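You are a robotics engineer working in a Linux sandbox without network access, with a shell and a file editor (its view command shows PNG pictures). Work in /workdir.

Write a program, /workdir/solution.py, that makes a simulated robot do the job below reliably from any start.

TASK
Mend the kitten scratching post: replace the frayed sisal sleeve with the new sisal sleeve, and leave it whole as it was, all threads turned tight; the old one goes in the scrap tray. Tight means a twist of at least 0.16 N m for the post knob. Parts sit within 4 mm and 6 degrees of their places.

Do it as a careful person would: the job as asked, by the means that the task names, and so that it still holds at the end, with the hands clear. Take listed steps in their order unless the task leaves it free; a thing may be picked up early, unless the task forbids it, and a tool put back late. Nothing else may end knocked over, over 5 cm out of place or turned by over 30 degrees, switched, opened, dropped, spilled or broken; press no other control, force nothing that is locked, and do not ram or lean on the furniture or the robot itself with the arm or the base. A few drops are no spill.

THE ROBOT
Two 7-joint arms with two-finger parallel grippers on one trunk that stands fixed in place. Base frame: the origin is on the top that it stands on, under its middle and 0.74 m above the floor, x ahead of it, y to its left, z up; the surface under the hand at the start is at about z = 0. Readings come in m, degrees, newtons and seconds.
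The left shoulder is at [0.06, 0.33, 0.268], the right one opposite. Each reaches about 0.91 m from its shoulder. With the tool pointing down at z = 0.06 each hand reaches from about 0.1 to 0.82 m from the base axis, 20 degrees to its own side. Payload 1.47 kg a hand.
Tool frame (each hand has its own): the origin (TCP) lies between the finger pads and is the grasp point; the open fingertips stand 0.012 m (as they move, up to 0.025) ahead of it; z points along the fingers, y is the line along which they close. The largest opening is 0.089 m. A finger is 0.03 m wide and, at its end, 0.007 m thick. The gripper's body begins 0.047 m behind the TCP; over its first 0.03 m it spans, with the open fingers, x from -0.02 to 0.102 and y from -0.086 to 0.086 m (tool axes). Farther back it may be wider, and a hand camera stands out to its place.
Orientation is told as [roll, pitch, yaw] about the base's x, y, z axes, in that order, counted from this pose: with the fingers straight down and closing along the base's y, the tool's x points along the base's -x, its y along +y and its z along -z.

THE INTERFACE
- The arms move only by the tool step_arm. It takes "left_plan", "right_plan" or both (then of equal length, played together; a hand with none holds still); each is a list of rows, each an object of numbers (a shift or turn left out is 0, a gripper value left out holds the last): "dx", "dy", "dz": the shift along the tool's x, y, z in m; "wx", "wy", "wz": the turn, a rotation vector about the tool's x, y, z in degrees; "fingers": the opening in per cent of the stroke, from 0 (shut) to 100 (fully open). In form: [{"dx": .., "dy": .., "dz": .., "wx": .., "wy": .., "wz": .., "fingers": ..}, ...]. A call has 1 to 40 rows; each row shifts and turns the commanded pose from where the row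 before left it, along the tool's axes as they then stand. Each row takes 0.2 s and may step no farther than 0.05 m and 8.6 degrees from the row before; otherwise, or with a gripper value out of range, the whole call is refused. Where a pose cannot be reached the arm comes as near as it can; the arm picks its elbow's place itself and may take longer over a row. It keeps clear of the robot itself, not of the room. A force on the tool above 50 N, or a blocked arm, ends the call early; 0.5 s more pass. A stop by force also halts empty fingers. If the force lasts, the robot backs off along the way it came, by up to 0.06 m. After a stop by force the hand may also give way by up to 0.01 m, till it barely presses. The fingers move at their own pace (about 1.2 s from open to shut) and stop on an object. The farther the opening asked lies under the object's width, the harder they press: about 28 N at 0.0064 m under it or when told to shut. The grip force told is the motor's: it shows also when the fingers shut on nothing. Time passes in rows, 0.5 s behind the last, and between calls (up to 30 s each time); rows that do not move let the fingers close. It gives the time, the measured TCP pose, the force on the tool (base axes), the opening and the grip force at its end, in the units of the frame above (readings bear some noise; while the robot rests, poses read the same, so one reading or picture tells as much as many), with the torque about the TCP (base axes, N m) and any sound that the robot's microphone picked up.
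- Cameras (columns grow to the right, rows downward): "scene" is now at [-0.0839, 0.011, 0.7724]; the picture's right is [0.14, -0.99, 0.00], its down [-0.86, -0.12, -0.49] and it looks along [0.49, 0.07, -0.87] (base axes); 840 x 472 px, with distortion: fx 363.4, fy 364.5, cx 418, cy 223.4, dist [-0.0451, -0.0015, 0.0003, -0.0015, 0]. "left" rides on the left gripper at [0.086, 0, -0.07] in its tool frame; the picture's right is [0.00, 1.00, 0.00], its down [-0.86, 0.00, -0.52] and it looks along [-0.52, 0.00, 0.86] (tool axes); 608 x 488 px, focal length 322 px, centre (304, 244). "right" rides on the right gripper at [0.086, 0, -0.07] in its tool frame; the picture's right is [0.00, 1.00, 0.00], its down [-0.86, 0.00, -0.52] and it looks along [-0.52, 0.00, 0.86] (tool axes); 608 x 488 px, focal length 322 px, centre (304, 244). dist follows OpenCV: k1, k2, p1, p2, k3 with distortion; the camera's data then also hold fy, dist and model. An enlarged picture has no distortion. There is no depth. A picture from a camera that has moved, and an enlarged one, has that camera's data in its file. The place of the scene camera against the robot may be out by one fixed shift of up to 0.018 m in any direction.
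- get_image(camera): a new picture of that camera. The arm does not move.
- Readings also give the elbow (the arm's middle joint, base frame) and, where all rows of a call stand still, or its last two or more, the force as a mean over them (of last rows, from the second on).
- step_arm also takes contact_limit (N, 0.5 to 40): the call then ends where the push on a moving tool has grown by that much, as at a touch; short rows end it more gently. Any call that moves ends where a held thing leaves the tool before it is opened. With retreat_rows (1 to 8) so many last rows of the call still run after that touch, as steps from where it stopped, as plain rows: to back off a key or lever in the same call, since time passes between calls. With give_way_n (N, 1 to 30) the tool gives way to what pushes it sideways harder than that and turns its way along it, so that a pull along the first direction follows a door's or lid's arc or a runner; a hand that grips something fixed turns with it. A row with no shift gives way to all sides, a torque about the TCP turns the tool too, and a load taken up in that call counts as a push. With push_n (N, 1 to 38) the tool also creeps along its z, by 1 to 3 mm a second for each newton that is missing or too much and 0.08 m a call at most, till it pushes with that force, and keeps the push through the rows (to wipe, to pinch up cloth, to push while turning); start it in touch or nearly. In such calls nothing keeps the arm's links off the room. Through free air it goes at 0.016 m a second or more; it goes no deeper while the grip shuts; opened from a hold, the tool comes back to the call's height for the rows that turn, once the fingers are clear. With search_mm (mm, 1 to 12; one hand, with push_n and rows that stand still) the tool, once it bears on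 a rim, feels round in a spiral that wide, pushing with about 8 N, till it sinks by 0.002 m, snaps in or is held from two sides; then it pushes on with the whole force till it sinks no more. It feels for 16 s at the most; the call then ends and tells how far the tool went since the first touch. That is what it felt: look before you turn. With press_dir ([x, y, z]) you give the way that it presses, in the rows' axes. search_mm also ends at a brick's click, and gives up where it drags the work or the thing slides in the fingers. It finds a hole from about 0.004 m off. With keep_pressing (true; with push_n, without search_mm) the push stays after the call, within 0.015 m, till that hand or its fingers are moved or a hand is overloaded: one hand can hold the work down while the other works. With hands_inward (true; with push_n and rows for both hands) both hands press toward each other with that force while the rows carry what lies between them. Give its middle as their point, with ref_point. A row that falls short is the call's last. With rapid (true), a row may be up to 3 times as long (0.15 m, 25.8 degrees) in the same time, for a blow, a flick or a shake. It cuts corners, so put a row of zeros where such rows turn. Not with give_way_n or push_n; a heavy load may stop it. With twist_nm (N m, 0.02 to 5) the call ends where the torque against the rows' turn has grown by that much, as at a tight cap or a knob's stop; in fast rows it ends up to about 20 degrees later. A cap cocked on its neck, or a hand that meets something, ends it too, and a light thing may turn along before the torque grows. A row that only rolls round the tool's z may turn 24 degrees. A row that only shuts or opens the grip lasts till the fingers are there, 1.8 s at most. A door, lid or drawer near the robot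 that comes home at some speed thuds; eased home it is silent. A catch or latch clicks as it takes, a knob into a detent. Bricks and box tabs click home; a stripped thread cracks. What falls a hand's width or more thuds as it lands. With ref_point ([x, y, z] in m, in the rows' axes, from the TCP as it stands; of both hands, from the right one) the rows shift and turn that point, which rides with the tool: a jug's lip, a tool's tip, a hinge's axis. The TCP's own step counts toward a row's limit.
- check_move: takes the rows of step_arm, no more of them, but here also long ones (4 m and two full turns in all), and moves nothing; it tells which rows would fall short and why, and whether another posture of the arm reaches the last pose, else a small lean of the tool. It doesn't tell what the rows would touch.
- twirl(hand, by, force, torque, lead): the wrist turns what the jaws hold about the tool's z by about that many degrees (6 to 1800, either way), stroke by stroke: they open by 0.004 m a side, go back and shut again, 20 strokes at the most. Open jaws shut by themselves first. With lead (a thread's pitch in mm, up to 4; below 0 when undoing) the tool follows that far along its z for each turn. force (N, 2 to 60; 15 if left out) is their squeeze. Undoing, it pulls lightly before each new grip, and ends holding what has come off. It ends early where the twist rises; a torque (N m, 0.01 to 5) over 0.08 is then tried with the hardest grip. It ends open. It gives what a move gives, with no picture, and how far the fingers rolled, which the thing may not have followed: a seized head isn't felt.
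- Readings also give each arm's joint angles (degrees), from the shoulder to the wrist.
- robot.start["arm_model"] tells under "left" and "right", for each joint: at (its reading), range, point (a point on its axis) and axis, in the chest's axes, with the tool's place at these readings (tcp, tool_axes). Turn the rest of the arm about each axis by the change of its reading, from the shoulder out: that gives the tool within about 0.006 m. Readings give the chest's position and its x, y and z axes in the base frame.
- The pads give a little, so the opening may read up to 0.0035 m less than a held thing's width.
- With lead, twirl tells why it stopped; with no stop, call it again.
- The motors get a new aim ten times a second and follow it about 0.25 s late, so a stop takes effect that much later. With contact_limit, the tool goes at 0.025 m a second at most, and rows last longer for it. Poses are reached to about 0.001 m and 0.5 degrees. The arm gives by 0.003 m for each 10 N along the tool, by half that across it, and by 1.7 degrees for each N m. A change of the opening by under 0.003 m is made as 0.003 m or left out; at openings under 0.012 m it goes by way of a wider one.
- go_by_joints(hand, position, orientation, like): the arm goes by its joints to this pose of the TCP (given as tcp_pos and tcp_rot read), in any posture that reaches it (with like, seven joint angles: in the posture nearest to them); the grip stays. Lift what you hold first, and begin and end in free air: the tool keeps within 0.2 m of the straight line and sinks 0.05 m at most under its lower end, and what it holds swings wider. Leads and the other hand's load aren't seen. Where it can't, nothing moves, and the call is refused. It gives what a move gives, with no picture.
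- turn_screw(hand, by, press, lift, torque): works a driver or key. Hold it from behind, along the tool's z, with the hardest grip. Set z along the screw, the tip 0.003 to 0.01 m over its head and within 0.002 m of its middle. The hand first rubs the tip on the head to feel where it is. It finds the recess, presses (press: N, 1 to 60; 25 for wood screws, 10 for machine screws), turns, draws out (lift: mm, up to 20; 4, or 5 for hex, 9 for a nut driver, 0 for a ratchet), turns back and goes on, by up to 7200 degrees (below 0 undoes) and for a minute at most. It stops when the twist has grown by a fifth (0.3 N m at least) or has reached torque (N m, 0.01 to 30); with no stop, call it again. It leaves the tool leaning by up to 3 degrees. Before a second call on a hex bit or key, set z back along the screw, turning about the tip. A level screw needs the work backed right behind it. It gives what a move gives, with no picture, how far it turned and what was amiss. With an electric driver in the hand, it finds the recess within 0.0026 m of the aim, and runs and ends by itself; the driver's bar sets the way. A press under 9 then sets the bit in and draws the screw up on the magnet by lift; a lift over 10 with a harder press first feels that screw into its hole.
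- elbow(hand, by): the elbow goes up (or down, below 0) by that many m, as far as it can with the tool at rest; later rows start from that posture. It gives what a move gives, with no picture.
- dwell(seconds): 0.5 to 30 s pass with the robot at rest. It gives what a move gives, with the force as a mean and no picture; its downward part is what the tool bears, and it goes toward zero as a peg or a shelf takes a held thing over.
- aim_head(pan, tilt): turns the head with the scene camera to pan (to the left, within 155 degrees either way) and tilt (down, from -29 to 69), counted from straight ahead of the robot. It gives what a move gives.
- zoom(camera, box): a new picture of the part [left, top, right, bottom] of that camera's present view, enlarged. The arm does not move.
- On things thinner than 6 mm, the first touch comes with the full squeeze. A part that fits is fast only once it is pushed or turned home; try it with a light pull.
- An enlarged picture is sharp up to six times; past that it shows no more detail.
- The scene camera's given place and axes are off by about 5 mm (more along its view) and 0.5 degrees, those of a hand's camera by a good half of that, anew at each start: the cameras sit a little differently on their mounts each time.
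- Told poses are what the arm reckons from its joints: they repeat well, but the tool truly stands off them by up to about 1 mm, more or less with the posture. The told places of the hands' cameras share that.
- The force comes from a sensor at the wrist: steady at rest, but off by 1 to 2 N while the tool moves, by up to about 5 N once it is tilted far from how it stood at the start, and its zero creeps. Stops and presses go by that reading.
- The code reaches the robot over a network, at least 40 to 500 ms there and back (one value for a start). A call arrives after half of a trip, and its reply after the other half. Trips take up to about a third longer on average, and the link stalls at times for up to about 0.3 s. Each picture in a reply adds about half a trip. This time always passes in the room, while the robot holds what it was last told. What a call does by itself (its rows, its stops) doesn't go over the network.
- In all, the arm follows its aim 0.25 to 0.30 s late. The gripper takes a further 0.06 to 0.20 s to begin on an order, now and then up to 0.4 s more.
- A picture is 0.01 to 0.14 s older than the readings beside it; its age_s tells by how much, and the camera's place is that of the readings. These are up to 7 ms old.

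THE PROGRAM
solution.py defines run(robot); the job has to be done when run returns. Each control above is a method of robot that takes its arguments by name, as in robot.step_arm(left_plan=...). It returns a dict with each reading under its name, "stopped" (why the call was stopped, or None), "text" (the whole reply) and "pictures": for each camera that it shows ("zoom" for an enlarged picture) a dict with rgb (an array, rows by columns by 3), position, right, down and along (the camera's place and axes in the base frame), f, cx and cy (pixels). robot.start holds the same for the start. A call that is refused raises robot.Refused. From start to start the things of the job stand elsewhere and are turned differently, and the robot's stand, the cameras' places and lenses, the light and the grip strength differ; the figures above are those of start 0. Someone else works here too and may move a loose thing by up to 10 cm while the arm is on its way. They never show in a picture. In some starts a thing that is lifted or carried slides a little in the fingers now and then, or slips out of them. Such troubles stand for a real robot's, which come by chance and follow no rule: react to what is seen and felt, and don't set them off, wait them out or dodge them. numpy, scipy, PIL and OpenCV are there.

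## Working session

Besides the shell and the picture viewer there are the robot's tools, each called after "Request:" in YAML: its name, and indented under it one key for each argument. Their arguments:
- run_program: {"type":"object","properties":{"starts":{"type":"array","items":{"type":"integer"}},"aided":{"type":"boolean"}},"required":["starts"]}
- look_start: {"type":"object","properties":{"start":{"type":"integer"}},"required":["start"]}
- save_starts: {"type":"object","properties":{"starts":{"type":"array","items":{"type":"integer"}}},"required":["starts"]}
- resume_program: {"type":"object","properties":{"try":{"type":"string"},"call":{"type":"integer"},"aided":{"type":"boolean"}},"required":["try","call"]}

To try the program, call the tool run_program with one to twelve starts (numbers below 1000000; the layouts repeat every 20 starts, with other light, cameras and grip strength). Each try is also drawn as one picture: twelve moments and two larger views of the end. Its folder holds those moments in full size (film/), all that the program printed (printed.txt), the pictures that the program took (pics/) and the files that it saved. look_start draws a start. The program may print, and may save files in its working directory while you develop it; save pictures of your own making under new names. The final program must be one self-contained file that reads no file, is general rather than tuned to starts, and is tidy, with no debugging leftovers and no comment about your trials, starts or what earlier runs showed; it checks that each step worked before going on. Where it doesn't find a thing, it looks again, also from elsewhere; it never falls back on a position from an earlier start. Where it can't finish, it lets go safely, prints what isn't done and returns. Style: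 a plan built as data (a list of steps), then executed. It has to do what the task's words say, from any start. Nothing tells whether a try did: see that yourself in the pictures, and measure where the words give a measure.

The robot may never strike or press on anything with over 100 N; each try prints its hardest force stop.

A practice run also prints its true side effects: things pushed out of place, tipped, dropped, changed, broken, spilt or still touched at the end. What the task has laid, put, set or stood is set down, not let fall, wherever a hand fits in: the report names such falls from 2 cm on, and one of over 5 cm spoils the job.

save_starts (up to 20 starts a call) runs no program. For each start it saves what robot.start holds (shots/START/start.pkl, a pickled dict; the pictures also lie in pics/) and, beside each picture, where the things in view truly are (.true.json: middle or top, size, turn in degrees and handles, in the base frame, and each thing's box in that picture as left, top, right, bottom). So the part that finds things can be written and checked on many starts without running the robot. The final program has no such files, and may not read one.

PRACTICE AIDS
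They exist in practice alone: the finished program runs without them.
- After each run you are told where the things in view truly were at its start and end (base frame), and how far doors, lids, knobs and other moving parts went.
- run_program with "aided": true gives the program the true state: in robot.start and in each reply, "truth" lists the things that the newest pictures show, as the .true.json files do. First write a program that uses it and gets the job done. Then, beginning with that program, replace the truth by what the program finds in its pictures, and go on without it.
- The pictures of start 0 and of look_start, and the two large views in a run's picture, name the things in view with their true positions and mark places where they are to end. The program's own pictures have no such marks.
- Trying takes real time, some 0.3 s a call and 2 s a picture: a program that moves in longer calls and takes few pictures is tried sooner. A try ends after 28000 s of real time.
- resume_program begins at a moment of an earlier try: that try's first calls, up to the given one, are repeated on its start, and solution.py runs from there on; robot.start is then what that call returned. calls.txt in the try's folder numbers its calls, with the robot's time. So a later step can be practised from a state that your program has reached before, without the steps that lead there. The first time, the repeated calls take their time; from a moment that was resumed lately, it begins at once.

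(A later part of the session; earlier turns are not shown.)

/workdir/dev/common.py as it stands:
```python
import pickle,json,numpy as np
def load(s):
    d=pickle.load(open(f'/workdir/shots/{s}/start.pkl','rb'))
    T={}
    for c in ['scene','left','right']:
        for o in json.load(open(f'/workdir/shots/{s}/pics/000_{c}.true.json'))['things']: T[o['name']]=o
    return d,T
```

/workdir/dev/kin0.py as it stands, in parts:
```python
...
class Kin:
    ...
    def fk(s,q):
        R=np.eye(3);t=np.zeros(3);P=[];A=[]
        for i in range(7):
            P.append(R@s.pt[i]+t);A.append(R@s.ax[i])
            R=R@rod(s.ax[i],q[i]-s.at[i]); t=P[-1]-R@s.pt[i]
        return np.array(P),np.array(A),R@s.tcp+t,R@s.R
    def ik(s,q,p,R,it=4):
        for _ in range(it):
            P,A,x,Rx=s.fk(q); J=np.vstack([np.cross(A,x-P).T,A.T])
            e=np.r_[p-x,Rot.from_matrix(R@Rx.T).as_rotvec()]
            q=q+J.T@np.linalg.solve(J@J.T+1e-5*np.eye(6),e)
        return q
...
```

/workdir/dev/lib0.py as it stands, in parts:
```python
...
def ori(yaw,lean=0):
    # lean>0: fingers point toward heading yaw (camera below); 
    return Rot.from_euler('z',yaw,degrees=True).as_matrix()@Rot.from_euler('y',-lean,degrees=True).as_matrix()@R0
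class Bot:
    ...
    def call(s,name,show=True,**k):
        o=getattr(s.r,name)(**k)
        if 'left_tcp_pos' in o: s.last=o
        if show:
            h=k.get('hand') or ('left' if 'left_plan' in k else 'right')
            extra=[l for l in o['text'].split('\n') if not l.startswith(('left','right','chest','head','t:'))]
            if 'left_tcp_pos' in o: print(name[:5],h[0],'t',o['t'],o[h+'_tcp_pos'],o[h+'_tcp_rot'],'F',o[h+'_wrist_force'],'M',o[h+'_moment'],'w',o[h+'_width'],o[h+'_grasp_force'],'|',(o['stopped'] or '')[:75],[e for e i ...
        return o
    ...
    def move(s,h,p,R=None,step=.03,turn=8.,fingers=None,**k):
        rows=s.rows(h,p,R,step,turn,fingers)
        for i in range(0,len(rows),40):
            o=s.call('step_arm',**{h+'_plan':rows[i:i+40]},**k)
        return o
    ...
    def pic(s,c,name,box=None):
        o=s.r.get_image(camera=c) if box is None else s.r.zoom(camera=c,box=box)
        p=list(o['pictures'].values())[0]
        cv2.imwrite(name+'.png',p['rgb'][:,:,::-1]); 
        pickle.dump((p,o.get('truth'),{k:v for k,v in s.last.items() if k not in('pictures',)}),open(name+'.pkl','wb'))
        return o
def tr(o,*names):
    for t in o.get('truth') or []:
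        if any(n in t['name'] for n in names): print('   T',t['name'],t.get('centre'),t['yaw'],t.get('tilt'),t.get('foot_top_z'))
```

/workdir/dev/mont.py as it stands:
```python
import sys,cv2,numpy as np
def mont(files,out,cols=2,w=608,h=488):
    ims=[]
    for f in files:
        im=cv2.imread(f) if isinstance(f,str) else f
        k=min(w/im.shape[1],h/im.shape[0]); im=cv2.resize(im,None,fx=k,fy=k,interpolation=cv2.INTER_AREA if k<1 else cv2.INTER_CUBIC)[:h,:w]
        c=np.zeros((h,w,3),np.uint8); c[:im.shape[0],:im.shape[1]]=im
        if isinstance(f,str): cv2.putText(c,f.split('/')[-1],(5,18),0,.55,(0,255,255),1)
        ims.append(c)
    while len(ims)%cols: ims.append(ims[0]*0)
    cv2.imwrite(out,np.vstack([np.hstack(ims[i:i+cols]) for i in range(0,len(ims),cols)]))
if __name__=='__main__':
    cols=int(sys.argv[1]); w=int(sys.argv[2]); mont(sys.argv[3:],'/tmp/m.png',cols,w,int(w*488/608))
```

```bash
cd /workdir/dev
cat > study.py <<'E'
from kin0 import *
def top_posture(k,p,yaw,h):
    sh=k.pt[0]; az=np.degrees(np.arctan2(p[1]-sh[1],p[0]-sh[0]))
    s1=np.sign(k.ax[0][2]); s7=np.sign(k.ax[6][2])
    rel=(yaw-az)%360-180
    q=np.radians([s1*az,-10,0,90,0,100,s7*rel])
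    return q
def follow(k,q,p,R,n=10):
    _,_,x,Ra=k.fk(q); rv=Rot.from_matrix(Ra.T@R).as_rotvec(); out=[]
    for t in np.linspace(0,1,n+1)[1:]:
        q=k.ik(q,x+(np.array(p)-x)*t,Ra@Rot.from_rotvec(rv*t).as_matrix(),2); out.append(q)
    return out,np.linalg.norm(k.fk(q)[2]-p)
for s in (0,3,9):
  d,T=load(s)
  for h in('right','left'):
    k=Kin(d,h)
    for name,zs,lean in(('toy arm',(.39,.155),50),('new sisal sleeve',(.39,.135),50),('scrap tray inside',(.39,.04),-40)):
        c=T[name].get('centre',T[name].get('top')); row=[]
        for yaw in range(-180,180,30):
            p=[*c[:2],zs[0]]
            q=top_posture(k,p,yaw,h)
            a,_=follow(k,q,p,ori(yaw,lean)); b,e=follow(k,a[-1],[*c[:2],zs[1]],ori(yaw,lean))
            Q=np.array(a+b); m=np.degrees(np.minimum(Q-k.rng[:,0],k.rng[:,1]-Q).min())
            P=k.fk(b[-1])[0]
            row.append(f'{m:3.0f}/{P[5][2]*100:2.0f}' if e<.002 and _<.002 and m>0 else '  --  ')
        print(s,h[0],name[:5],' '.join(row))
print('           ',' '.join(f'{y:6d}' for y in range(-180,180,30)))
E
python3 study.py
```

```text
0 r toy a  52/36   --     --     --    52/36  65/36  44/35  26/35   --    26/35  44/35  65/36
0 r new s   --     --     --     --     --     --    72/33  42/32  11/33  11/33  41/32  72/33
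0 r scrap   --     --     --     7/27  24/27  17/27   8/28   --     1/28  11/28  19/27  20/27
0 l toy a  51/37  49/36  30/35  11/33   --     --    15/34  35/36  54/36  47/37  39/37  40/37
0 l new s  35/35  28/35  15/34   --     --     --     --     --    13/33  26/35  35/35  38/35
0 l scrap  43/26  36/27  25/27   --     --     --    28/27  38/26  44/26  43/26  34/24  43/26
3 r toy a  52/36   --     --     --     --    65/36  65/35  37/34   6/30  16/35  46/35  72/35
3 r new s   --     --     --     --     --     --    44/32  43/31  12/32   9/33  40/31  51/32
3 r scrap  23/27   7/23   0/18   8/23  23/27  24/27  16/27   6/28   --     6/28  16/27  24/27
3 l toy a  46/37  34/36  17/35   --     --     --     --    13/34  31/36  44/37  45/37  44/37
3 l new s  35/35  32/35  24/35  11/33   --     --     --     --     --    14/34  25/35  33/35
3 l scrap  32/27  27/27  18/27   6/28   --     9/28  20/27  28/27  31/27  17/23  10/18   --  
9 r toy a   --     --     --     --    65/35  65/35  36/34   5/29  16/35  47/35  73/35  50/36
9 r new s   --     --     --     --     --    55/32  25/32   --    28/32  58/32   --     --  
9 r scrap  32/27  18/24  10/18   --    32/27  27/27  18/27   7/28   --     9/28  20/27  28/27
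9 l toy a   --    53/36  71/35  49/35  18/35   3/27  34/34  61/35  68/36   --     --     --  
9 l new s   --     --     --    56/32  25/31   --    27/31  58/32   --     --     --     --  
9 l scrap  28/27  27/27  19/27   9/28   --     6/28  17/27  25/27  31/27  17/25   7/18  13/23
              -180   -150   -120    -90    -60    -30      0     30     60     90    120    150
```

```bash
cd /workdir && sed -n 14,21p runs/003_start0/calls.txt; cat dev/lib0.py > solution.py; cat >> solution.py <<'E'
def run(robot):
    b=Bot(robot)
    P=np.array([.29,.07,0]); H='right'
    print('zero rows'); 
    for i in range(2): b.call('step_arm',right_plan=[{}])
    print('there and back')
    for i in range(3):
        b.call('step_arm',right_plan=[{'dz':-.02}]); b.call('step_arm',right_plan=[{'dz':.02}])
    print('small')
    for i in range(4): b.call('step_arm',right_plan=[{'dx':.0005}])
    print('corrections')
    for i in range(4): b.move(H,P+[0,0,.30],ori(0))
    for off in (0,.001,.002,.003,.004):
        print('off',off)
        b.move(H,P+[off,0,.292],ori(0)); b.move(H,P+[off,0,.292],ori(0))
        b.move(H,P+[off,0,.27],ori(0),step=.001,contact_limit=5); tr(b.pic(H,'e0'),'knob','foot')
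        b.move(H,P+[off,0,.292],ori(0))
    b.move(H,P+[.001,0,.292],ori(0));b.move(H,P+[.001,0,.27],ori(0),step=.001,contact_limit=5)
    for i in range(6):
        o=b.call('twirl',hand=H,by=1800,force=20,lead=1.25,torque=.25); tr(b.pic(H,'e1'),'knob','foot','toy')
        if o['stopped']: break
    print(o['text'][-400:])
E
```

```text
14 141.4 s step_arm
15 202.1 s twirl
16 202.2 s get_image
17 203.3 s step_arm
18 204.8 s step_arm
19 204.9 s get_image
20 205.1 s zoom
21 208.6 s step_arm
```

Request:
resume_program:
  try: "003_start0"
  call: 19
  aided: true

```text
start 0: the program ran to its end; ended at 422 s after 49 calls; force stops 0; side effects: none; picture: runs/006_start0/film.png
truly, at the start (base frame, m): new sisal sleeve middle [0.214, 0.248, 0.085], turned -9.0 degrees; oak ring middle [0.29, 0.07, 0.19], turned -90.0 degrees; grooming brush ring middle [0.29, 0.07, 0.213], turned -90.0 degrees; toy arm middle [0.29, 0.07, 0.248], turned -90.0 degrees; post knob middle [0.29, 0.07, 0.257], turned -90.0 degrees; frayed sisal sleeve middle [0.29, 0.07, 0.107], turned -90.0 degrees; scrap tray inside top [0.29, -0.128, 0.014], turned -90.0 degrees; kitten post foot middle [0.29, 0.07, 0.133], turned -90.0 degrees
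truly, at the end (base frame, m): new sisal sleeve middle [0.214, 0.248, 0.085], turned -9.0 degrees; oak ring middle [0.291, 0.068, 0.19], turned -91.0 degrees; grooming brush ring middle [0.291, 0.068, 0.213], turned -91.0 degrees; toy arm middle [0.291, 0.068, 0.248], turned -91.0 degrees; post knob middle [0.291, 0.068, 0.257], turned 30.0 degrees; frayed sisal sleeve middle [0.291, 0.068, 0.107], turned -91.0 degrees; scrap tray inside top [0.29, -0.128, 0.014], turned -90.0 degrees; kitten post foot middle [0.291, 0.068, 0.133], turned -91.0 degrees; mending board middle [0.29, 0.07, 0.005], turned -90.0 degrees; scrap tray middle [0.29, -0.128, 0.026], turned -90.0 degrees; scratching post leaflet middle [0.562, 0.068, 0.133], turned -81.0 degrees
2, -0.01, 0.0] w 0.0352 27.8 |  []
off 0.004
step_ r t 242.9 [0.2938, 0.0704, 0.2916] [0.1, 0.3, -0.1] F [0.0, 0.7, -0.6] M [-0.1, 0.01, 0.0] w 0.0352 28.0 |  []
step_ r t 243.7 [0.2939, 0.0695, 0.2926] [-0.2, -0.3, 0.4] F [0.1, 0.3, -0.6] M [-0.04, 0.02, 0.0] w 0.0352 28.1 |  []
step_ r t 246.5 [0.2938, 0.0698, 0.2861] [0.2, -0.1, -0.1] F [-0.2, 0.0, 0.1] M [-0.02, 0.03, 0.0] w 0.0352 28.2 | stopped in row 11 (right hand): the force on the tool changed by as much as []
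   T post knob [0.295, 0.07, 0.271] -68.0 3 [0.256, 0.286]
   T kitten post foot [0.291, 0.068, 0.133] -91.0 0 [0.01, 0.257]
step_ r t 247.7 [0.2939, 0.0703, 0.2922] [-0.3, 0.2, -0.1] F [0.0, 0.4, -0.6] M [-0.05, 0.0, 0.0] w 0.0352 28.2 |  []
step_ r t 248.6 [0.2911, 0.0696, 0.2915] [0.2, -0.2, 0.5] F [-0.3, 0.2, -0.7] M [-0.03, -0.03, 0.0] w 0.0352 27.4 |  []
step_ r t 251.3 [0.291, 0.0694, 0.2848] [0.2, 0.3, 0.0] F [-0.9, -0.6, -0.4] M [-0.06, 0.01, 0.0] w 0.0352 27.4 | stopped in row 11 (right hand): the force on the tool changed by as much as []
twirl r t 319.0 [0.2915, 0.0683, 0.2823] [0.4, 0.4, 89.6] F [0.3, 0.1, 0.1] M [-0.01, 0.05, 0.0] w 0.0536 0.1 |  ['fingers rolled: 1170.0', 'strokes: 7']
   T toy arm [0.291, 0.068, 0.248] -91.0 0 [0.228, 0.268]
   T post knob [0.291, 0.068, 0.261] -158.0 0 [0.247, 0.275]
   T kitten post foot [0.291, 0.068, 0.133] -91.0 0 [0.01, 0.257]
twirl r t 384.1 [0.2914, 0.0683, 0.2794] [-0.1, -0.1, 89.7] F [0.5, 0.2, -0.2] M [-0.03, 0.09, 0.0] w 0.0536 0.0 |  ['fingers rolled: 900.0', 'strokes: 6']
   T toy arm [0.291, 0.068, 0.248] -91.0 0 [0.228, 0.268]
   T post knob [0.291, 0.068, 0.258] 22.0 0 [0.244, 0.272]
   T kitten post foot [0.291, 0.068, 0.133] -91.0 0 [0.01, 0.257]
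twirl r t 422.0 [0.2911, 0.0683, 0.2777] [0.0, -0.1, 152.5] F [0.0, 0.4, -0.2] M [-0.06, 0.01, 0.0] w 0.0532 0.1 | the twist at the wrist rose to the torque asked for ['fingers rolled: 309.0', 'strokes: 4']
   T toy arm [0.291, 0.068, 0.248] -91.0 0 [0.228, 0.268]
   T post knob [0.291, 0.068, 0.257] 30.0 0 [0.243, 0.271]
   T kitten post foot [0.291, 0.068, 0.133] -91.0 0 [0.01, 0.257]
right_moment: [-0.06, 0.01, 0.0]
right_width: 0.0532
right_grasp_force: 0.1
right_joint angles: [26.6, -3.9, 32.3, 112.4, 2.3, 71.0, 85.5]
right_elbow: [0.069, -0.2939, 0.563]
chest position: [-0.0, 0.0001, 0.2679]
chest axes: [[1.0, 0.0, 0.0], [0.0, 1.0, 0.0], [0.0, 0.0, 1.0]]
head pan, tilt: [8.2, 60.4]
fingers rolled: 309.0
strokes: 4
stopped: the twist at the wrist rose to the torque asked for
```

```bash
cd /workdir/runs/006_start0; sed 's/step_ r t//; s/ |  \[\]//; s/stopped in row.*/touch/' printed.txt | cut -c1-230 | grep -v "^right\|^chest\|^head" | sed 's/ w 0.0364 2.\..//' | head -52
```

```text
zero rows
 205.8 [0.2897, 0.0706, 0.3335] [-0.1, -0.2, 0.3] F [-0.5, 0.3, -1.0] M [-0.04, -0.07, 0.0]
 206.7 [0.2897, 0.0706, 0.3335] [-0.1, -0.2, 0.3] F [-0.6, 0.2, -1.1] M [-0.03, -0.07, 0.0]
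there and back
 207.6 [0.2896, 0.0705, 0.3531] [-0.1, 0.2, -0.2] F [0.0, 0.2, -0.9] M [-0.03, 0.01, 0.0]
 208.4 [0.2893, 0.0703, 0.3337] [0.0, 0.1, -0.2] F [0.3, 0.0, -0.5] M [0.0, 0.07, 0.01]
 209.3 [0.2896, 0.07, 0.3529] [-0.1, 0.3, -0.2] F [0.1, 0.4, -0.8] M [-0.05, 0.02, 0.0]
 210.2 [0.2895, 0.0706, 0.3332] [0.0, 0.2, -0.2] F [-0.3, 0.3, -0.6] M [-0.04, -0.03, 0.0]
 211.0 [0.2897, 0.0702, 0.3531] [-0.1, 0.2, -0.2] F [-0.3, 0.5, -0.9] M [-0.08, -0.03, -0.01]
 211.9 [0.2895, 0.0706, 0.3336] [0.0, 0.2, -0.1] F [-0.3, 0.3, -0.3] M [-0.04, -0.04, 0.0]
small
 212.8 [0.2897, 0.0704, 0.3337] [0.0, 0.2, -0.2] F [0.0, 0.2, -0.3] M [-0.03, 0.01, 0.0]
 213.6 [0.2886, 0.0702, 0.3334] [-0.1, 0.2, -0.2] F [0.1, 0.2, -0.6] M [-0.02, 0.03, 0.0]
 214.5 [0.2887, 0.0702, 0.3335] [0.0, 0.2, -0.2] F [0.1, 0.2, -0.6] M [-0.02, 0.03, 0.0]
 215.4 [0.2876, 0.0699, 0.3334] [-0.1, 0.2, -0.2] F [0.0, 0.3, -0.8] M [-0.05, 0.01, 0.0]
corrections
 216.5 [0.2901, 0.0709, 0.2998] [0.1, -0.3, 0.3] F [0.0, 0.0, -0.4] M [0.0, 0.0, 0.0]
 217.3 [0.2903, 0.0699, 0.3006] [0.0, 0.2, -0.2] F [-0.2, 0.1, -1.0] M [-0.02, -0.03, 0.0]
 218.2 [0.2902, 0.07, 0.2993] [0.0, 0.2, -0.2] F [-0.2, 0.2, -0.8] M [-0.03, -0.02, 0.0]
 219.1 [0.2898, 0.0698, 0.3] [0.0, -0.3, 0.3] F [0.0, 0.3, -0.8] M [-0.05, 0.01, 0.0]
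off 0
 219.9 [0.2903, 0.07, 0.2922] [0.0, 0.2, -0.2] F [-0.3, 0.2, -0.7] M [-0.03, -0.03, 0.0]
 220.8 [0.289, 0.0698, 0.2923] [0.1, -0.3, 0.3] F [-0.3, 0.1, -0.6] M [-0.01, -0.03, 0.0]
 224.4 [0.2897, 0.0701, 0.2788] [-0.1, -0.3, 0.3] F [0.5, 1.8, -0.6] M [-0.16, 0.02, 0.01] w 0.036 28.6 | touch
   T post knob [0.29, 0.07, 0.264] -62.0 0 [0.25, 0.278]
   T kitten post foot [0.29, 0.07, 0.133] -90.0 0 [0.01, 0.257]
 225.6 [0.2898, 0.0698, 0.2918] [0.3, 0.3, -0.1] F [-0.2, 0.0, -0.9] M [0.0, -0.02, 0.0] w 0.0352 28.2
off 0.001
 226.5 [0.2908, 0.0704, 0.2921] [-0.2, 0.2, -0.1] F [0.0, 0.4, -1.1] M [-0.05, 0.01, 0.0] w 0.0352 28.1
 227.3 [0.2906, 0.0705, 0.292] [-0.1, -0.3, -0.1] F [0.1, 0.3, -0.6] M [-0.04, 0.03, 0.0] w 0.0352 28.0
 230.2 [0.2911, 0.0697, 0.2854] [-0.2, -0.2, -0.1] F [-0.8, -0.3, -0.3] M [-0.06, 0.0, 0.0] w 0.0352 27.3 | touch
   T post knob [0.292, 0.07, 0.27] -68.0 3 [0.255, 0.285]
   T kitten post foot [0.291, 0.068, 0.133] -91.0 0 [0.01, 0.257]
 231.2 [0.2914, 0.0698, 0.2931] [0.4, -0.2, -0.1] F [-0.1, 0.3, -0.5] M [-0.05, 0.0, -0.01] w 0.0352 28.0
off 0.002
 232.1 [0.2914, 0.0703, 0.2914] [-0.2, 0.2, -0.1] F [-0.2, 0.3, -0.9] M [-0.04, -0.02, 0.0] w 0.0352 27.6
 232.9 [0.2928, 0.0702, 0.2919] [-0.2, 0.2, 0.2] F [-0.3, 0.4, -0.8] M [-0.05, -0.04, 0.0] w 0.0352 27.3
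 235.5 [0.2924, 0.0698, 0.2861] [0.3, -0.2, 0.4] F [-0.5, 0.4, 0.2] M [-0.09, -0.04, 0.0] w 0.0352 27.4 | touch
   T post knob [0.293, 0.07, 0.271] -67.0 3 [0.256, 0.286]
   T kitten post foot [0.291, 0.068, 0.133] -91.0 0 [0.01, 0.257]
 236.6 [0.2923, 0.0698, 0.2923] [-0.2, 0.2, -0.1] F [-0.3, 0.2, -1.1] M [-0.03, -0.04, 0.0] w 0.0352 28.0
off 0.003
 237.4 [0.2924, 0.0699, 0.2922] [-0.2, 0.2, -0.1] F [-0.4, 0.2, -1.1] M [-0.03, -0.05, 0.0] w 0.0352 28.0
 238.3 [0.2931, 0.0708, 0.292] [0.3, -0.2, -0.1] F [-0.2, 0.4, -0.8] M [-0.06, -0.02, 0.0] w 0.0352 27.9
 240.9 [0.2933, 0.071, 0.2861] [0.3, -0.2, -0.1] F [-0.4, 0.1, 0.4] M [-0.04, -0.02, 0.0] w 0.0352 28.4 | touch
   T post knob [0.294, 0.071, 0.271] -68.0 3 [0.256, 0.286]
   T kitten post foot [0.291, 0.068, 0.133] -91.0 0 [0.01, 0.257]
 242.0 [0.2933, 0.0695, 0.2921] [-0.2, -0.2, -0.1] F [-0.2, 0.2, -0.6] M [-0.02, -0.01, 0.0] w 0.0352 27.8
off 0.004
 242.9 [0.2938, 0.0704, 0.2916] [0.1, 0.3, -0.1] F [0.0, 0.7, -0.6] M [-0.1, 0.01, 0.0] w 0.0352 28.0
 243.7 [0.2939, 0.0695, 0.2926] [-0.2, -0.3, 0.4] F [0.1, 0.3, -0.6] M [-0.04, 0.02, 0.0] w 0.0352 28.1
 246.5 [0.2938, 0.0698, 0.2861] [0.2, -0.1, -0.1] F [-0.2, 0.0, 0.1] M [-0.02, 0.03, 0.0] w 0.0352 28.2 | touch
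```

```bash
cd /workdir/dev
cat > topview.py <<'E'
from common import *
import cv2
from mont import mont
def proj(p,X):
    d=X-p['position']; z=d@p['along']; x=d@p['right']/z; y=d@p['down']/z
    k1,k2,p1,p2,k3=p.get('dist',np.zeros(5)); r=x*x+y*y; g=1+k1*r+k2*r*r+k3*r**3
    return np.stack([p['f']*(x*g+2*p1*x*y+p2*(r+2*x*x))+p['cx'],p.get('fy',p['f'])*(y*g+p1*(r+2*y*y)+2*p2*x*y)+p['cy']],-1)
ims=[]
for s in (0,3,9,14):
    d,T=load(s); p=d['pictures']['scene']
    xs=np.arange(1.1,-.3,-.003); ys=np.arange(.75,-.75,-.003)
    X=np.stack([*np.meshgrid(xs,ys,indexing='ij'),np.zeros((len(xs),len(ys)))],-1)
    uv=proj(p,X).astype(np.float32); im=cv2.remap(p['rgb'][:,:,::-1].copy(),uv[...,0],uv[...,1],1)
    for v in np.arange(-.6,1.1,.2):
        r=int((1.1-v)/.003); c=int((.75-v)/.003)
        cv2.line(im,(0,r),(999,r),(255,255,0),1); cv2.line(im,(c,0),(c,999),(255,255,0),1)
        cv2.putText(im,f'{v:.1f}',(0,r),0,.4,(0,0,255)); cv2.putText(im,f'{v:.1f}',(c,12),0,.4,(0,0,255))
    ims.append(im)
mont(ims,'/tmp/m.png',2,500,467)
E
python3 topview.py
```

```text
(no output)
```

View /tmp/m.png

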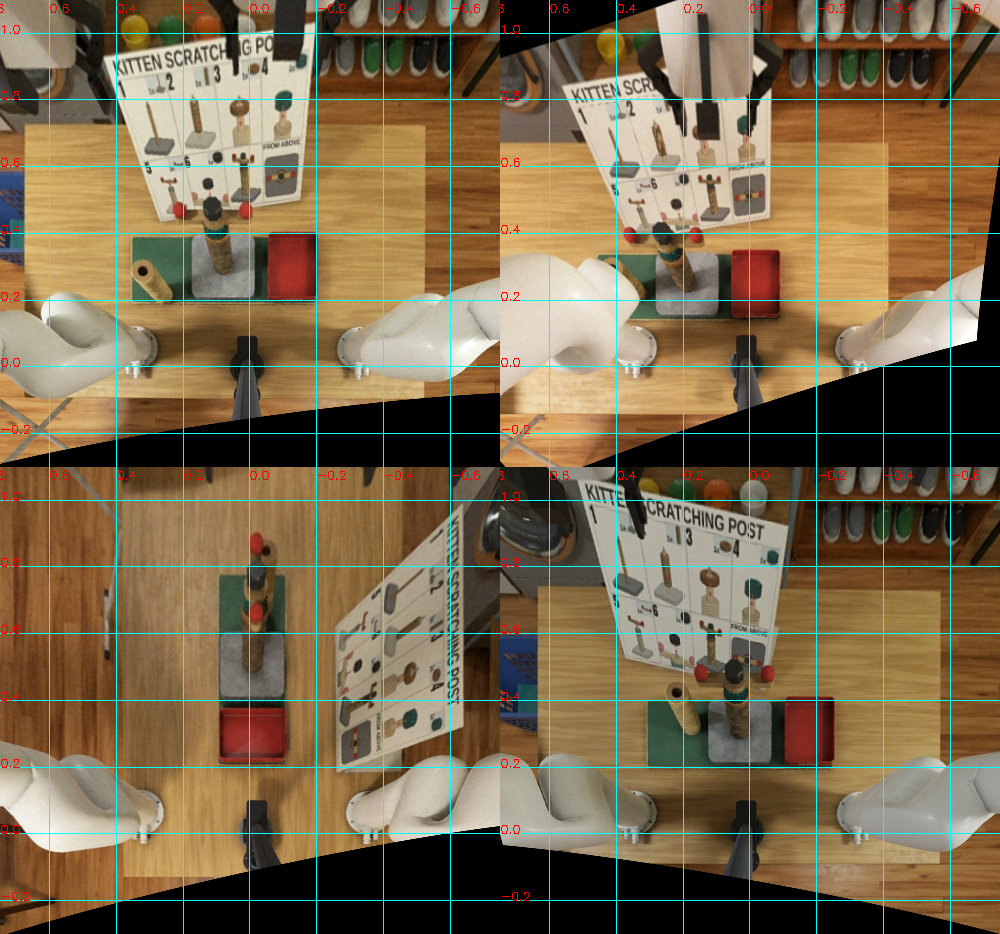

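```bash
mkdir -p /workdir/src && cd /workdir/src && cat > 1_head.py <<'E'
"""Mend the kitten scratching post: swap its frayed sisal sleeve for the new one.

The post is a loose foot with a rod. On the rod sit, from below, the sleeve, an oak ring, a brush ring
and a toy arm; a knob on a threaded stud holds them. PLAN, at the end of this file, lists the steps.

Lengths are in metres and angles in degrees. A tool pose is [x, y, z, yaw, lean]: at lean 0 the fingers
point down, and above 0 they point toward the heading yaw, with the hand's camera beneath them.
"""
from dataclasses import dataclass

import cv2
import numpy as np
from scipy.optimize import least_squares
from scipy.spatial.transform import Rotation

# ---------------------------------------------------------------------------------------------- sizes

BOARD_HALF, BOARD_TOP = (0.275, 0.1), 0.01
FOOT_HALF, FOOT_HEIGHT = 0.09, 0.022
TRAY_HALF, TRAY_FLOOR, TRAY_HEIGHT = (0.093, 0.07), 0.004, 0.032
LEAFLET_HALF, LEAFLET_HEIGHT = (0.21, 0.0965), 0.265
ROD_RADIUS, ROD_TOP, STUD_TOP = 0.01, 0.242, 0.257
BORE_RADIUS = 0.012
BALL_RADIUS, BALL_REACH, BALL_RISE = 0.014, 0.066, 0.026
THREAD_PITCH_MM = 1.25
TIGHT_NM = 0.25
STROKE = 0.089
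TRAVEL_Z = 0.34


@dataclass(frozen=True)
class Part:
    """A part of the post and how it is gripped."""
    name: str
    width: float        # between the jaws
    reach: float        # from its axis to its farthest point
    height: float
    seat: float         # z of its underside on the post
    grip: float         # height of the grasp point over its underside
    lean: float = 0.0


KNOB = Part("post knob", 0.036, 0.019, 0.028, 0.243, 0.029)
TOY = Part("toy arm", 0.046, 0.08, 0.015, 0.228, 0.0255)
BRUSH = Part("brush ring", 0.051, 0.029, 0.03, 0.198, 0.027)
OAK = Part("oak ring", 0.055, 0.029, 0.016, 0.182, 0.0295)
OLD = Part("frayed sleeve", 0.052, 0.028, 0.15, 0.032, 0.125, 50.0)
NEW = Part("new sleeve", 0.052, 0.028, 0.15, 0.032, 0.125, 50.0)


class Trouble(Exception):
    """Something did not go as it should."""


class Slipped(Trouble):
    """The held part has left the fingers."""


# ------------------------------------------------------------------------------------------- geometry

def wrap(angle, period=360.0):
    """The angle brought to within half a period of zero."""
    return (angle + period / 2) % period - period / 2


def heading(yaw):
    yaw = np.radians(yaw)
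    return np.stack([np.cos(yaw), np.sin(yaw)], -1)


def bearing(vector):
    return np.degrees(np.arctan2(vector[..., 1], vector[..., 0]))


def norm(vectors):
    return np.linalg.norm(vectors, axis=-1)


def unit(vectors):
    return vectors / np.maximum(norm(vectors), 1e-12)[..., None]


def pose(xy, z, yaw, lean=0.0):
    return np.array([xy[0], xy[1], z, yaw, lean], float)


def at_height(tool_pose, z):
    return pose(tool_pose, z, *tool_pose[3:])


def tool_axes(yaw, lean):
    """The tool's axes, as columns in the base frame."""
    yaw, lean = np.broadcast_arrays(np.radians(yaw), np.radians(lean))
    cy, sy, cl, sl = np.cos(yaw), np.sin(yaw), np.cos(lean), np.sin(lean)
    columns = [[-cl * cy, -cl * sy, -sl], [-sy, cy, 0 * cy], [sl * cy, sl * sy, -cl]]
    return np.stack([np.stack(column, -1) for column in columns], -1)


def block(xy, top, half=(0.0, 0.0), yaw=0.0, radius=0.0):
    """An upright obstacle on the table: a rectangle grown by a radius."""
    return [xy[0], xy[1], *heading(yaw), *half, radius, top]


def outside(points, blocks):
    """How far each point lies outside the ground plan of each block (below 0: inside)."""
    x, y, cos, sin, half_u, half_v, radius, _ = np.asarray(blocks).T
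    dx, dy = points[..., 0, None] - x, points[..., 1, None] - y
    u, v = abs(dx * cos + dy * sin) - half_u, abs(dy * cos - dx * sin) - half_v
    return np.hypot(np.maximum(u, 0), np.maximum(v, 0)) + np.minimum(np.maximum(u, v), 0) - radius


def clearance(points, blocks):
    """The distance of each point from the nearest block."""
    aside, above = outside(points, blocks), points[..., 2, None] - np.asarray(blocks)[:, 7]
    gap = np.hypot(np.maximum(aside, 0), np.maximum(above, 0)) + np.minimum(np.maximum(aside, above), 0)
    return gap.min(-1)


E
cat > 3_arm.py <<'E'
# ----------------------------------------------------------------------------------------------- arms

class Link:
    """The robot and its latest readings."""

    def __init__(self, robot):
        self.robot, self.now = robot, robot.start

    def call(self, name, **arguments):
        try:
            reply = getattr(self.robot, name)(**arguments)
        except self.robot.Refused as refusal:
            raise Trouble(f"{name} was refused: {refusal}") from refusal
        if "left_tcp_pos" in reply:
            self.now = reply
        return reply


class Arm:
    """One arm: its kinematics, the rehearsal of routes, and checked moves."""

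    # Balls [x, y, z, radius] in the tool frame that cover the jaws, and the rest of the hand with its camera.
    JAWS = np.array([[0, 0.04, 0.004, 0.016], [0, -0.04, 0.004, 0.016], [0, 0.06, -0.05, 0.022],
                     [0, -0.06, -0.05, 0.022], [0, 0, -0.068, 0.021]])
    HAND = np.array([[0, 0.045, -0.09, 0.03], [0, -0.045, -0.09, 0.03], [0, 0, -0.118, 0.04], [0, 0, -0.16, 0.045],
                     [0, 0, -0.205, 0.045], [0, 0, -0.25, 0.05], [0.092, 0, -0.08, 0.026], [0.06, 0, -0.11, 0.018]])
    LINK_RADIUS = 0.07

    def __init__(self, link, side):
        self.link, self.side = link, side
        model, chest = link.robot.start["arm_model"][side], np.array(link.now["chest position"])
        self.zero, self.limits = np.radians(model["at"]), np.radians(model["range"])
        self.points, self.axes = np.array(model["point"]) + chest, unit(np.array(model["axis"]))
        self.tool = np.array(model["tcp"]) + chest, np.array(model["tool_axes"]).T
        self.shoulder = self.points[0, :2]
        self.aim = self.measured()

    def reading(self, name):
        return np.array(self.link.now[f"{self.side}_{name}"], float)

    def measured(self):
        turn = Rotation.from_euler("xyz", self.reading("tcp_rot"), degrees=True).as_matrix()
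        return self.reading("tcp_pos"), turn @ np.diag([-1.0, 1.0, -1.0])

    def easy_yaw(self, xy):
        """The yaw at which the wrist is in the middle of its range over this place."""
        return bearing(np.asarray(xy)[..., :2] - self.shoulder) + 180

    def unwound(self, poses):
        """The poses with their yaw counted so that the wrist need not pass its stop."""
        poses = np.array(poses, float)
        easy = self.easy_yaw(poses)
        poses[..., 3] = easy + wrap(poses[..., 3] - easy)
        return poses

    @property
    def pose(self):
        """The pose that the arm was last told to hold."""
        place, axes = self.aim
        yaw = bearing(axes[:, 1]) - 90
        lean = np.degrees(np.arctan2(axes[:2, 2] @ heading(yaw), -axes[2, 2]))
        rolled = -np.sign(self.axes[6] @ self.tool[1][:, 2]) * self.reading("joint angles")[6]
        expected = self.easy_yaw(place) + rolled
        return pose(place, place[2], expected + wrap(yaw - expected), lean)

    def forward(self, joints):
        """Points and axes of the joints, and the tool's place and axes, for rows of joint angles."""
        turn, shift = np.tile(np.eye(3), (len(joints), 1, 1)), np.zeros((len(joints), 3))
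        points, axes = [], []
        for point, axis, angles in zip(self.points, self.axes, (joints - self.zero).T):
            points.append(turn @ point + shift)
            axes.append(turn @ axis)
            turn = turn @ Rotation.from_rotvec(angles[:, None] * axis).as_matrix()
            shift = points[-1] - turn @ point
        return np.stack(points, 1), np.stack(axes, 1), turn @ self.tool[0] + shift, turn @ self.tool[1]

    def balls(self, joints):
        """Centres and radii of balls that cover jaws, hand and forearm, in that order."""
        points, _, place, axes = self.forward(joints)
        hand = np.vstack([self.JAWS, self.HAND])
        share = np.linspace(0, 1, 5)[:, None]
        forearm = points[:, None, 5] * (1 - share) + points[:, None, 3] * share
        centres = np.concatenate([place[:, None] + hand[:, :3] @ axes.transpose(0, 2, 1), forearm], 1)
        return centres, np.r_[hand[:, 3], [self.LINK_RADIUS] * len(share)]

    def follow(self, joints, poses):
        """The least change of the joints that brings the tool to nearby poses, and what is left to go."""
        wanted = tool_axes(poses[:, 3], poses[:, 4])
        for _ in range(3):
            points, axes, place, tool = self.forward(joints)
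            error = np.hstack([poses[:, :3] - place, Rotation.from_matrix(wanted @ tool.transpose(0, 2, 1)).as_rotvec()])
            effect = np.concatenate([np.cross(axes, place[:, None] - points), axes], 2)
            damped = effect.transpose(0, 2, 1) @ effect + 1e-4 * np.eye(6)
            joints = joints + np.clip(effect @ np.linalg.solve(damped, error[..., None]), -0.5, 0.5)[..., 0]
        return joints, norm(error[:, :3])

    def rehearse(self, routes, blocks, jaw_blocks, other):
        """A cost for each route, by its nearness to obstacles and joint stops; infinite where it can't be taken."""
        routes = self.unwound(routes)
        joints = np.tile(np.radians(self.reading("joint angles")), (len(routes), 1))
        others, other_radii = other.balls(np.radians(other.reading("joint angles"))[None])
        jaws = len(self.JAWS)
        gaps, margins, misses = [], [], []
        start = np.tile(self.pose, (len(routes), 1))
        for end in routes.transpose(1, 0, 2):
            steps = int(np.max(abs(end - start) / [0.03, 0.03, 0.03, 15, 15])) + 1
            for share in np.linspace(0, 1, steps + 1)[1:]:
                joints, miss = self.follow(joints, start + share * (end - start))
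                centres, radii = self.balls(joints)
                gap = np.hstack([clearance(centres[:, :jaws], jaw_blocks), clearance(centres[:, jaws:], blocks)])
                gap[:, 2:] = np.minimum(gap[:, 2:], centres[:, 2:, 2])
                gaps.append(np.minimum(gap, (norm(centres[:, :, None] - others) - other_radii).min(-1)) - radii)
                margins.append(np.degrees(np.minimum(joints - self.limits[:, 0], self.limits[:, 1] - joints)))
                misses.append(miss)
            start = end
        gap, margin = np.min(gaps, 0), np.min(margins, 0)
        turning = abs(np.diff(routes[..., 3], axis=1, prepend=self.pose[3])).sum(1)
        cost = np.exp(-gap / 0.015).sum(1) + 2 * np.exp(-np.maximum(margin, 0) / 20).sum(1) + turning / 3000
        possible = ((gap > np.minimum(0.003, gaps[0] - 0.002)).all(1) & (margin > np.minimum(4, margins[0] - 1)).all(1)
                    & (np.max(misses, 0) < 0.002))
        return np.where(possible, cost, np.inf)

    def rows(self, poses):
        """The rows that lead from the commanded pose through these poses."""
        rows, (place, axes) = [], self.aim
        for target in poses:
            next_axes = tool_axes(*target[3:])
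            step = np.r_[axes.T @ (target[:3] - place), Rotation.from_matrix(axes.T @ next_axes).as_rotvec(degrees=True)]
            rows.append(dict(zip(("dx", "dy", "dz", "wx", "wy", "wz"), step.tolist())))
            place, axes = target[:3], next_axes
        return rows

    def path(self, route, stride, turn, ease):
        """Poses along the route, at most a stride and a turn apart; with ease, each leg starts and ends slowly."""
        poses, start = [], self.pose
        for end in self.unwound(route):
            if norm(end[:2] - start[:2]) < 0.05 and abs(wrap(end[3] - start[3])) < 30:
                end[3] = start[3] + wrap(end[3] - start[3])
            length = max(norm(end[:3] - start[:3]) / stride, norm(end[3:] - start[3:]) / turn, 0.1)
            ramp = [1 / 3, 2 / 3] if ease and length > 2 else [1 / 2] if ease and length > 0.5 else []
            paces = np.array(ramp + [1] * int(np.ceil(length - len(ramp))) + ramp[::-1])
            poses += [start + share * (end - start) for share in np.cumsum(paces) / paces.sum()]
            start = end
        return poses

    def can_take(self, route):
        """Whether the robot itself finds the route within its reach."""
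        rows = self.rows(self.path(route, 0.2, 60, ease=False))
        try:
            return "would fall short" not in self.link.call("check_move", **{f"{self.side}_plan": rows})["text"]
        except Trouble:
            return False

    def act(self, name, **arguments):
        """A call after which the commanded pose is known only from the readings; gives why it stopped."""
        stopped = self.link.call(name, **arguments)["stopped"] or ""
        self.aim = self.measured()
        return stopped

    def move(self, *route, speed=0.2, opening=None, touch=None):
        """Go through the route. With touch (N), end at a contact and tell whether there was one."""
        poses = self.path(route, 0.2 * speed, 8.0, ease=touch is None)
        options = {} if touch is None else {"contact_limit": touch}
        for first in range(0, len(poses), 40):
            batch = poses[first:first + 40]
            rows = self.rows(batch)
            if opening is not None:
                rows[0]["fingers"] = min(100.0, 100 * opening / STROKE)
            stopped = self.act("step_arm", **{f"{self.side}_plan": rows}, **options)
            if "left the tool" in stopped:
                raise Slipped("the part has left the fingers")
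            if touch is not None and "as was asked" in stopped:
                return True
            if stopped:
                raise Trouble(f"the {self.side} arm {stopped}")
            (place, axes), wanted = self.aim, tool_axes(*batch[-1][3:])
            off, askew = place - batch[-1][:3], Rotation.from_matrix(wanted.T @ axes).as_rotvec()
            if norm(off) > 0.004 or norm(askew) > np.radians(2):
                raise Trouble(f"the {self.side} arm fell short of its pose")
            self.aim = batch[-1][:3] + 0.25 * off, wanted @ Rotation.from_rotvec(0.25 * askew).as_matrix()
        return False

    def fingers(self, opening):
        """Drive the jaws to this opening; gives the one they reach."""
        self.link.call("step_arm", **{f"{self.side}_plan": [{"fingers": min(100.0, 100 * opening / STROKE)}]})
        return float(self.reading("width"))


E
cd /workdir/dev && cat > aided_job.py <<'E'
import pickle
TRUE={KNOB:'post knob',TOY:'toy arm',BRUSH:'grooming brush ring',OAK:'oak ring',OLD:'frayed sisal sleeve',NEW:'new sisal sleeve'}
class Job:
    def __init__(s,robot):
        s.link=Link(robot); s.arms={h:Arm(s.link,h) for h in('left','right')}; s.T=robot.T
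        s.at={}; s.on=[OLD,OAK,BRUSH,TOY,KNOB]
    def xy(s,n): t=s.T[TRUE.get(n,n)]; return np.array(t.get('centre',t.get('top'))[:2])
    def pic(s,tag,cam=None): s.link.robot.tag=tag; s.link.call('get_image',camera=cam or s.arm.side)
    def blocks(s,skip=()):
        B={'robot':[block((0,0),.9,radius=.05),block((.06,.33),.33,radius=.085),block((.06,-.33),.33,radius=.085)]}
        B['foot']=[block(s.post,.032,(.09,.09),s.yaw)]
        B['post']=[block(s.post,STUD_TOP,radius=.01)]+[block(s.post,p.seat+p.height,radius=p.reach) if p is not TOY else block(s.post,.268,(.066,0),s.yaw,.015) for p in s.on]
        B['tray']=[block(s.xy('scrap tray inside'),.042,TRAY_HALF,s.T['scrap tray inside']['yaw']+90)]
        L=s.T.get('scratching post leaflet')
        if L:
            c=np.array(L['centre'][:2]); n=heading(L['yaw']+90)
            B['leaf']=[block(c+n*.0965*k*.7,.265*(k+.2),(.21,.0965*(1-k*.7)),L['yaw']) for k in (0,.2,.4,.6,.8)]
        for p,(xy,z,yaw) in s.at.items(): B[p]=[block(xy,z+p.height,radius=p.reach) if p is not TOY else block(xy,z+.04,(.066,0),yaw,.02)]
        return [b for k,v in B.items() if k not in skip for b in v]
    def best(s,routes,skip=()):
        a=s.arm; o=[x for x in s.arms.values() if x is not a][0]
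        c=a.rehearse(routes,s.blocks(),s.blocks(skip),o)
        print('  costs',np.round(c,2))
        for i in np.argsort(c)[:6]:
            if np.isfinite(c[i]) and a.can_take(routes[i]): return routes[i]
        raise Trouble('no route')
    def route(s,xy,z,yaws,lean=0,skip=(),high=TRAVEL_Z):
        a=s.arm; up=at_height(a.pose,max(high,a.pose[2]))
        return s.best([[up,pose(xy,high,y,lean),pose(xy,z,y,lean)] for y in yaws],skip)
    def grip(s,p):
        w=s.arm.fingers(p.width-.009)
        if abs(w-p.width-.001)>.004: raise Trouble('no grip')
    def run(s):
        s.post=s.xy(TOY); s.yaw=s.T['toy arm']['yaw']; s.at[NEW]=(s.xy(NEW),.01,0)
        for h,a in s.arms.items():
            xy=a.shoulder+.4*heading(50*np.sign(a.shoulder[1]))
            a.move(pose(xy,.48,a.easy_yaw(xy)))
        s.pic('survey','scene')
        rot=s.post[0]>.4
        a=s.arm=s.arms['left' if rot else 'right']
        e=a.easy_yaw(s.post)
        for z,y in((.44,e-90),(.32,e-90),(.32,e+90),(.44,e+90)):
            a.move(pose(s.post,z,y)); s.pic('calib')
        ty=s.xy('scrap tray inside')[1]
        if rot: spots={KNOB:(.55,.19),TOY:(.45,.29),BRUSH:(.42,.18),OAK:(.32,.18)}
        else: spots={KNOB:(s.post[0]+.05,ty-.135),TOY:(.47,max(ty-.24,-.36)),BRUSH:(.135,.08),OAK:(.135,-.03)}
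        if s.post[0]<.27: spots.update({BRUSH:(.36,-.26),OAK:(.42,-.17)})
        yaws={}
        for p in (KNOB,TOY,BRUSH,OAK):
            print('== take',p.name)
            ys=[e] if p is KNOB else s.yaw+np.arange(0,360,180 if p is TOY else 36)
            r=s.route(s.post,p.seat+p.grip,ys,skip=['post']); yaws[p]=r[-1][3]
            a.move(r[0],r[1],at_height(r[1],.31 if p is KNOB else .29),opening=p.width+.024); s.pic('hover_post '+p.name)
            a.move(at_height(r[2],r[2][2]+.025),speed=.08)
            a.move(r[2],speed=.025,touch=5)
            if p is KNOB:
                for i in range(6):
                    st=a.act('twirl',hand=a.side,by=-1800,force=20,lead=-THREAD_PITCH_MM,torque=.6)
                    if 'come off' in st: break
                else: raise Trouble('knob on')
                s.post=a.pose[:2]
            else: s.grip(p)
            s.pic('gripped_post '+p.name); s.on.remove(p)
            a.move(at_height(a.pose,STUD_TOP+p.grip+.01),speed=.04); 
            xy=np.array(spots[p])
            r=s.route(xy,p.grip,np.arange(0,360,20))
            a.move(r[0],r[1],at_height(r[2],r[2][2]+.015),speed=.15); s.pic('held_low '+p.name)
            t=a.move(at_height(r[2],r[2][2]-.008),speed=.012,touch=4)
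            a.fingers(p.width+.024); s.at[p]=(xy,0,r[2][3])
            a.move(at_height(r[2],p.height+.06),speed=.1); s.pic('parked '+p.name)
        print('== old')
        p=OLD; high=STUD_TOP+p.grip+.012
        r=s.route(s.post,p.seat+p.grip,s.yaw+np.arange(0,360,36),p.lean,['post'],high)
        a.move(r[0],r[1],at_height(r[2],.235),opening=.089); s.pic('hover_post old'); s.pic('scene old','scene')
        a.move(r[2],speed=.025,touch=5); s.grip(p); s.pic('gripped_post old'); s.on.remove(p)
        a.move(r[1],speed=.05); s.pic('held old')
        t=s.xy('scrap tray inside'); y=s.T['scrap tray inside']['yaw']+90
        r=s.best([[pose(t+.05*heading(k),high,k,p.lean-90),pose(t+.05*heading(k),.041,k,p.lean-90)] for k in(y,y+180)],['tray'])
        a.move(r[0],at_height(r[1],.085),speed=.15); s.pic('over tray')
        a.move(at_height(r[1],.035),speed=.02,touch=4); a.fingers(.07); s.pic('laid')
        a.move(at_height(r[1],.2),speed=.1);a.move(pose(r[1],.25,r[1][3])); s.pic('in tray')
        for p in (NEW,OAK,BRUSH,TOY,KNOB):
            print('== fit',p.name)
            for k in range(3):
                xy,z,yaw=s.at[p]
                if p is NEW:
                    a.move(at_height(a.pose,TRAVEL_Z),pose(xy,TRAVEL_Z,a.easy_yaw(xy)),pose(xy,.29,a.easy_yaw(xy)),opening=.089); s.pic('above new')
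                    xy=s.xy(p); s.at[p]=(xy,z,yaw)
                r=s.route(xy,z+p.grip,np.arange(0,360,20) if p is NEW else [yaw],p.lean,[p])
                a.move(r[0],r[1],at_height(r[2],z+p.height+.055),opening=.089 if p is NEW else p.width+.024); s.pic('hover '+p.name)
                t=s.T[TRUE[p]]
                s.at[p]=(s.xy(p),t['foot_top_z'][0],yaw if p is not TOY else yaw+wrap(t['yaw']-yaw,180))
                if norm(s.xy(p)-xy)<.006: break
            xy,z,yaw=s.at[p]; g=pose(xy,z+p.grip,yaw if p is TOY else r[2][3],p.lean)
            a.move(at_height(g,a.pose[2])); a.move(g,speed=.025,touch=5); s.pic('around '+p.name); s.grip(p); s.pic('gripped '+p.name); del s.at[p]
            a.move(at_height(g,g[2]+.03),speed=.05)
            high=max(TRAVEL_Z,STUD_TOP+p.grip+.025)
            r=s.route(s.post,p.seat+p.grip,np.arange(0,360,20) if p is NEW else [yaws[p]],p.lean,['post'],high)
            a.move(r[0],r[1],speed=.15); s.pic('held_high '+p.name); 
            a.move(at_height(r[1],STUD_TOP+p.grip+.004),speed=.08); s.pic('held_over '+p.name); s.pic('scene '+p.name,'scene')
            for k in range(3):
                a.move(at_height(r[2],r[2][2]-.004),speed=.012 if p is KNOB else .025,touch=4)
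                if a.pose[2]<r[2][2]+(.015 if p is KNOB else .003): break
            else: raise Trouble('stuck')
            if p is KNOB:
                for i in range(6):
                    if a.act('twirl',hand=a.side,by=1800,force=20,lead=THREAD_PITCH_MM,torque=TIGHT_NM): break
            else: a.fingers(p.width+.024)
            s.on.append(p); a.move(at_height(a.pose,.31),speed=.1); s.pic('fitted '+p.name)
        a.move(pose(s.post,.42,e)); s.pic('end'); s.pic('end','scene')
def run(robot):
    j=Job(robot)
    try: j.run()
    except Trouble as e:
        print('TROUBLE',e); j.link.call('dwell',seconds=3); j.pic('trouble'); j.pic('trouble','scene')
E
cat > spy.py <<'E'

# ---- dev wrapper
import pickle as _pk, io as _io, contextlib as _cl, traceback as _tb, time as _tm
class _Spy:
    def __init__(s,r):
        s.r=r; s.Refused=r.Refused; s.start=r.start; s.T={}; s.tag=''; s.n=0; s.log=[]; s.now=r.start; s.note(r.start)
        if 'arm_model' not in s.start: s.start=dict(s.start,arm_model=_ARM_MODEL)
    def note(s,o):
        for t in o.get('truth') or []:
            old=s.T.get(t['name']); s.T[t['name']]=t
            k=lambda t:(t.get('centre',t.get('top')),t['yaw'],t.get('tilt'))
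            if old and (max(abs(a-b) for a,b in zip(k(old)[0],k(t)[0]))>.0005 or abs(wrap(old['yaw']-t['yaw']))>.5 or old.get('tilt')!=t.get('tilt')): print('      T',t['name'],*k(t))
    def __getattr__(s,name):
        def f(**k):
            o=getattr(s.r,name)(**k); s.n+=1
            if 'left_tcp_pos' in o:
                s.now=o; h=k.get('hand') or ('left' if 'left_plan' in k else 'right')
                ex=[l for l in o['text'].split('\n') if not l.startswith(('left','right','chest','head','t:','stopped'))]
                print(f"   #{s.n} {name[:5]} {h[0]} t{o['t']}",o[h+'_tcp_pos'],o[h+'_tcp_rot'],'F',o[h+'_wrist_force'],'w',o[h+'_width'],o[h+'_grasp_force'],'q',[round(x) for x in o[h+'_joint angles']],(o['stopped'] or '').replace('the force on the tool changed by as much as was asked','TOUCH').split(';')[0],*ex)
            elif name=='check_move': print(f'   #{s.n} check',o['text'][:150])
            else:
                print(f'   #{s.n} pic{len(s.log)}',k,s.tag)
            s.note(o)
            for p in (o.get('pictures') or {}).values():
                s.log.append(dict(tag=s.tag,n=s.n,args=k,cam={a:b for a,b in p.items() if a!='rgb'},truth=dict(s.T),seen=[t['name'] for t in o.get('truth') or []],now={a:b for a,b in s.now.items() if a not in('pictures','text','truth')}))
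            if _STRIP: o={a:b for a,b in o.items() if a!='truth'}
            return o
        return f
_run=run
def run(robot):
    global SPY
    SPY=spy=_Spy(robot); buf=_io.StringIO(); t0=_tm.time()
    try:
        with _cl.redirect_stdout(buf):
            try: _run(spy)
            except Exception: print('CRASH',_tb.format_exc())
    finally:
        open('log.txt','w').write(buf.getvalue()); _pk.dump(spy.log,open('pics.pkl','wb'))
        print('\n'.join(l[:200] for l in buf.getvalue().split('\n') if l and not l.startswith(('  ','==')))[-700:], 'real %d s'%(_tm.time()-t0))
E
cat > build.sh <<'E'
#!/bin/bash
# build.sh final | dev [extra files] | raw files...
cd /workdir
m=$1; shift
if [ $m = final ]; then cat src/*.py > solution.py; exit; fi
if [ $m = dev ]; then cat src/*.py "$@" > solution.py; else cat "$@" > solution.py; fi
python3 -c "
import pickle; print('\n_STRIP=True\n_ARM_MODEL=',pickle.load(open('shots/0/start.pkl','rb'))['arm_model'])" >> solution.py
cat dev/spy.py >> solution.py; python3 -m py_compile solution.py
E
chmod +x build.sh; ./build.sh raw src/1_head.py src/3_arm.py dev/aided_job.py
```

```text
(no output)
```

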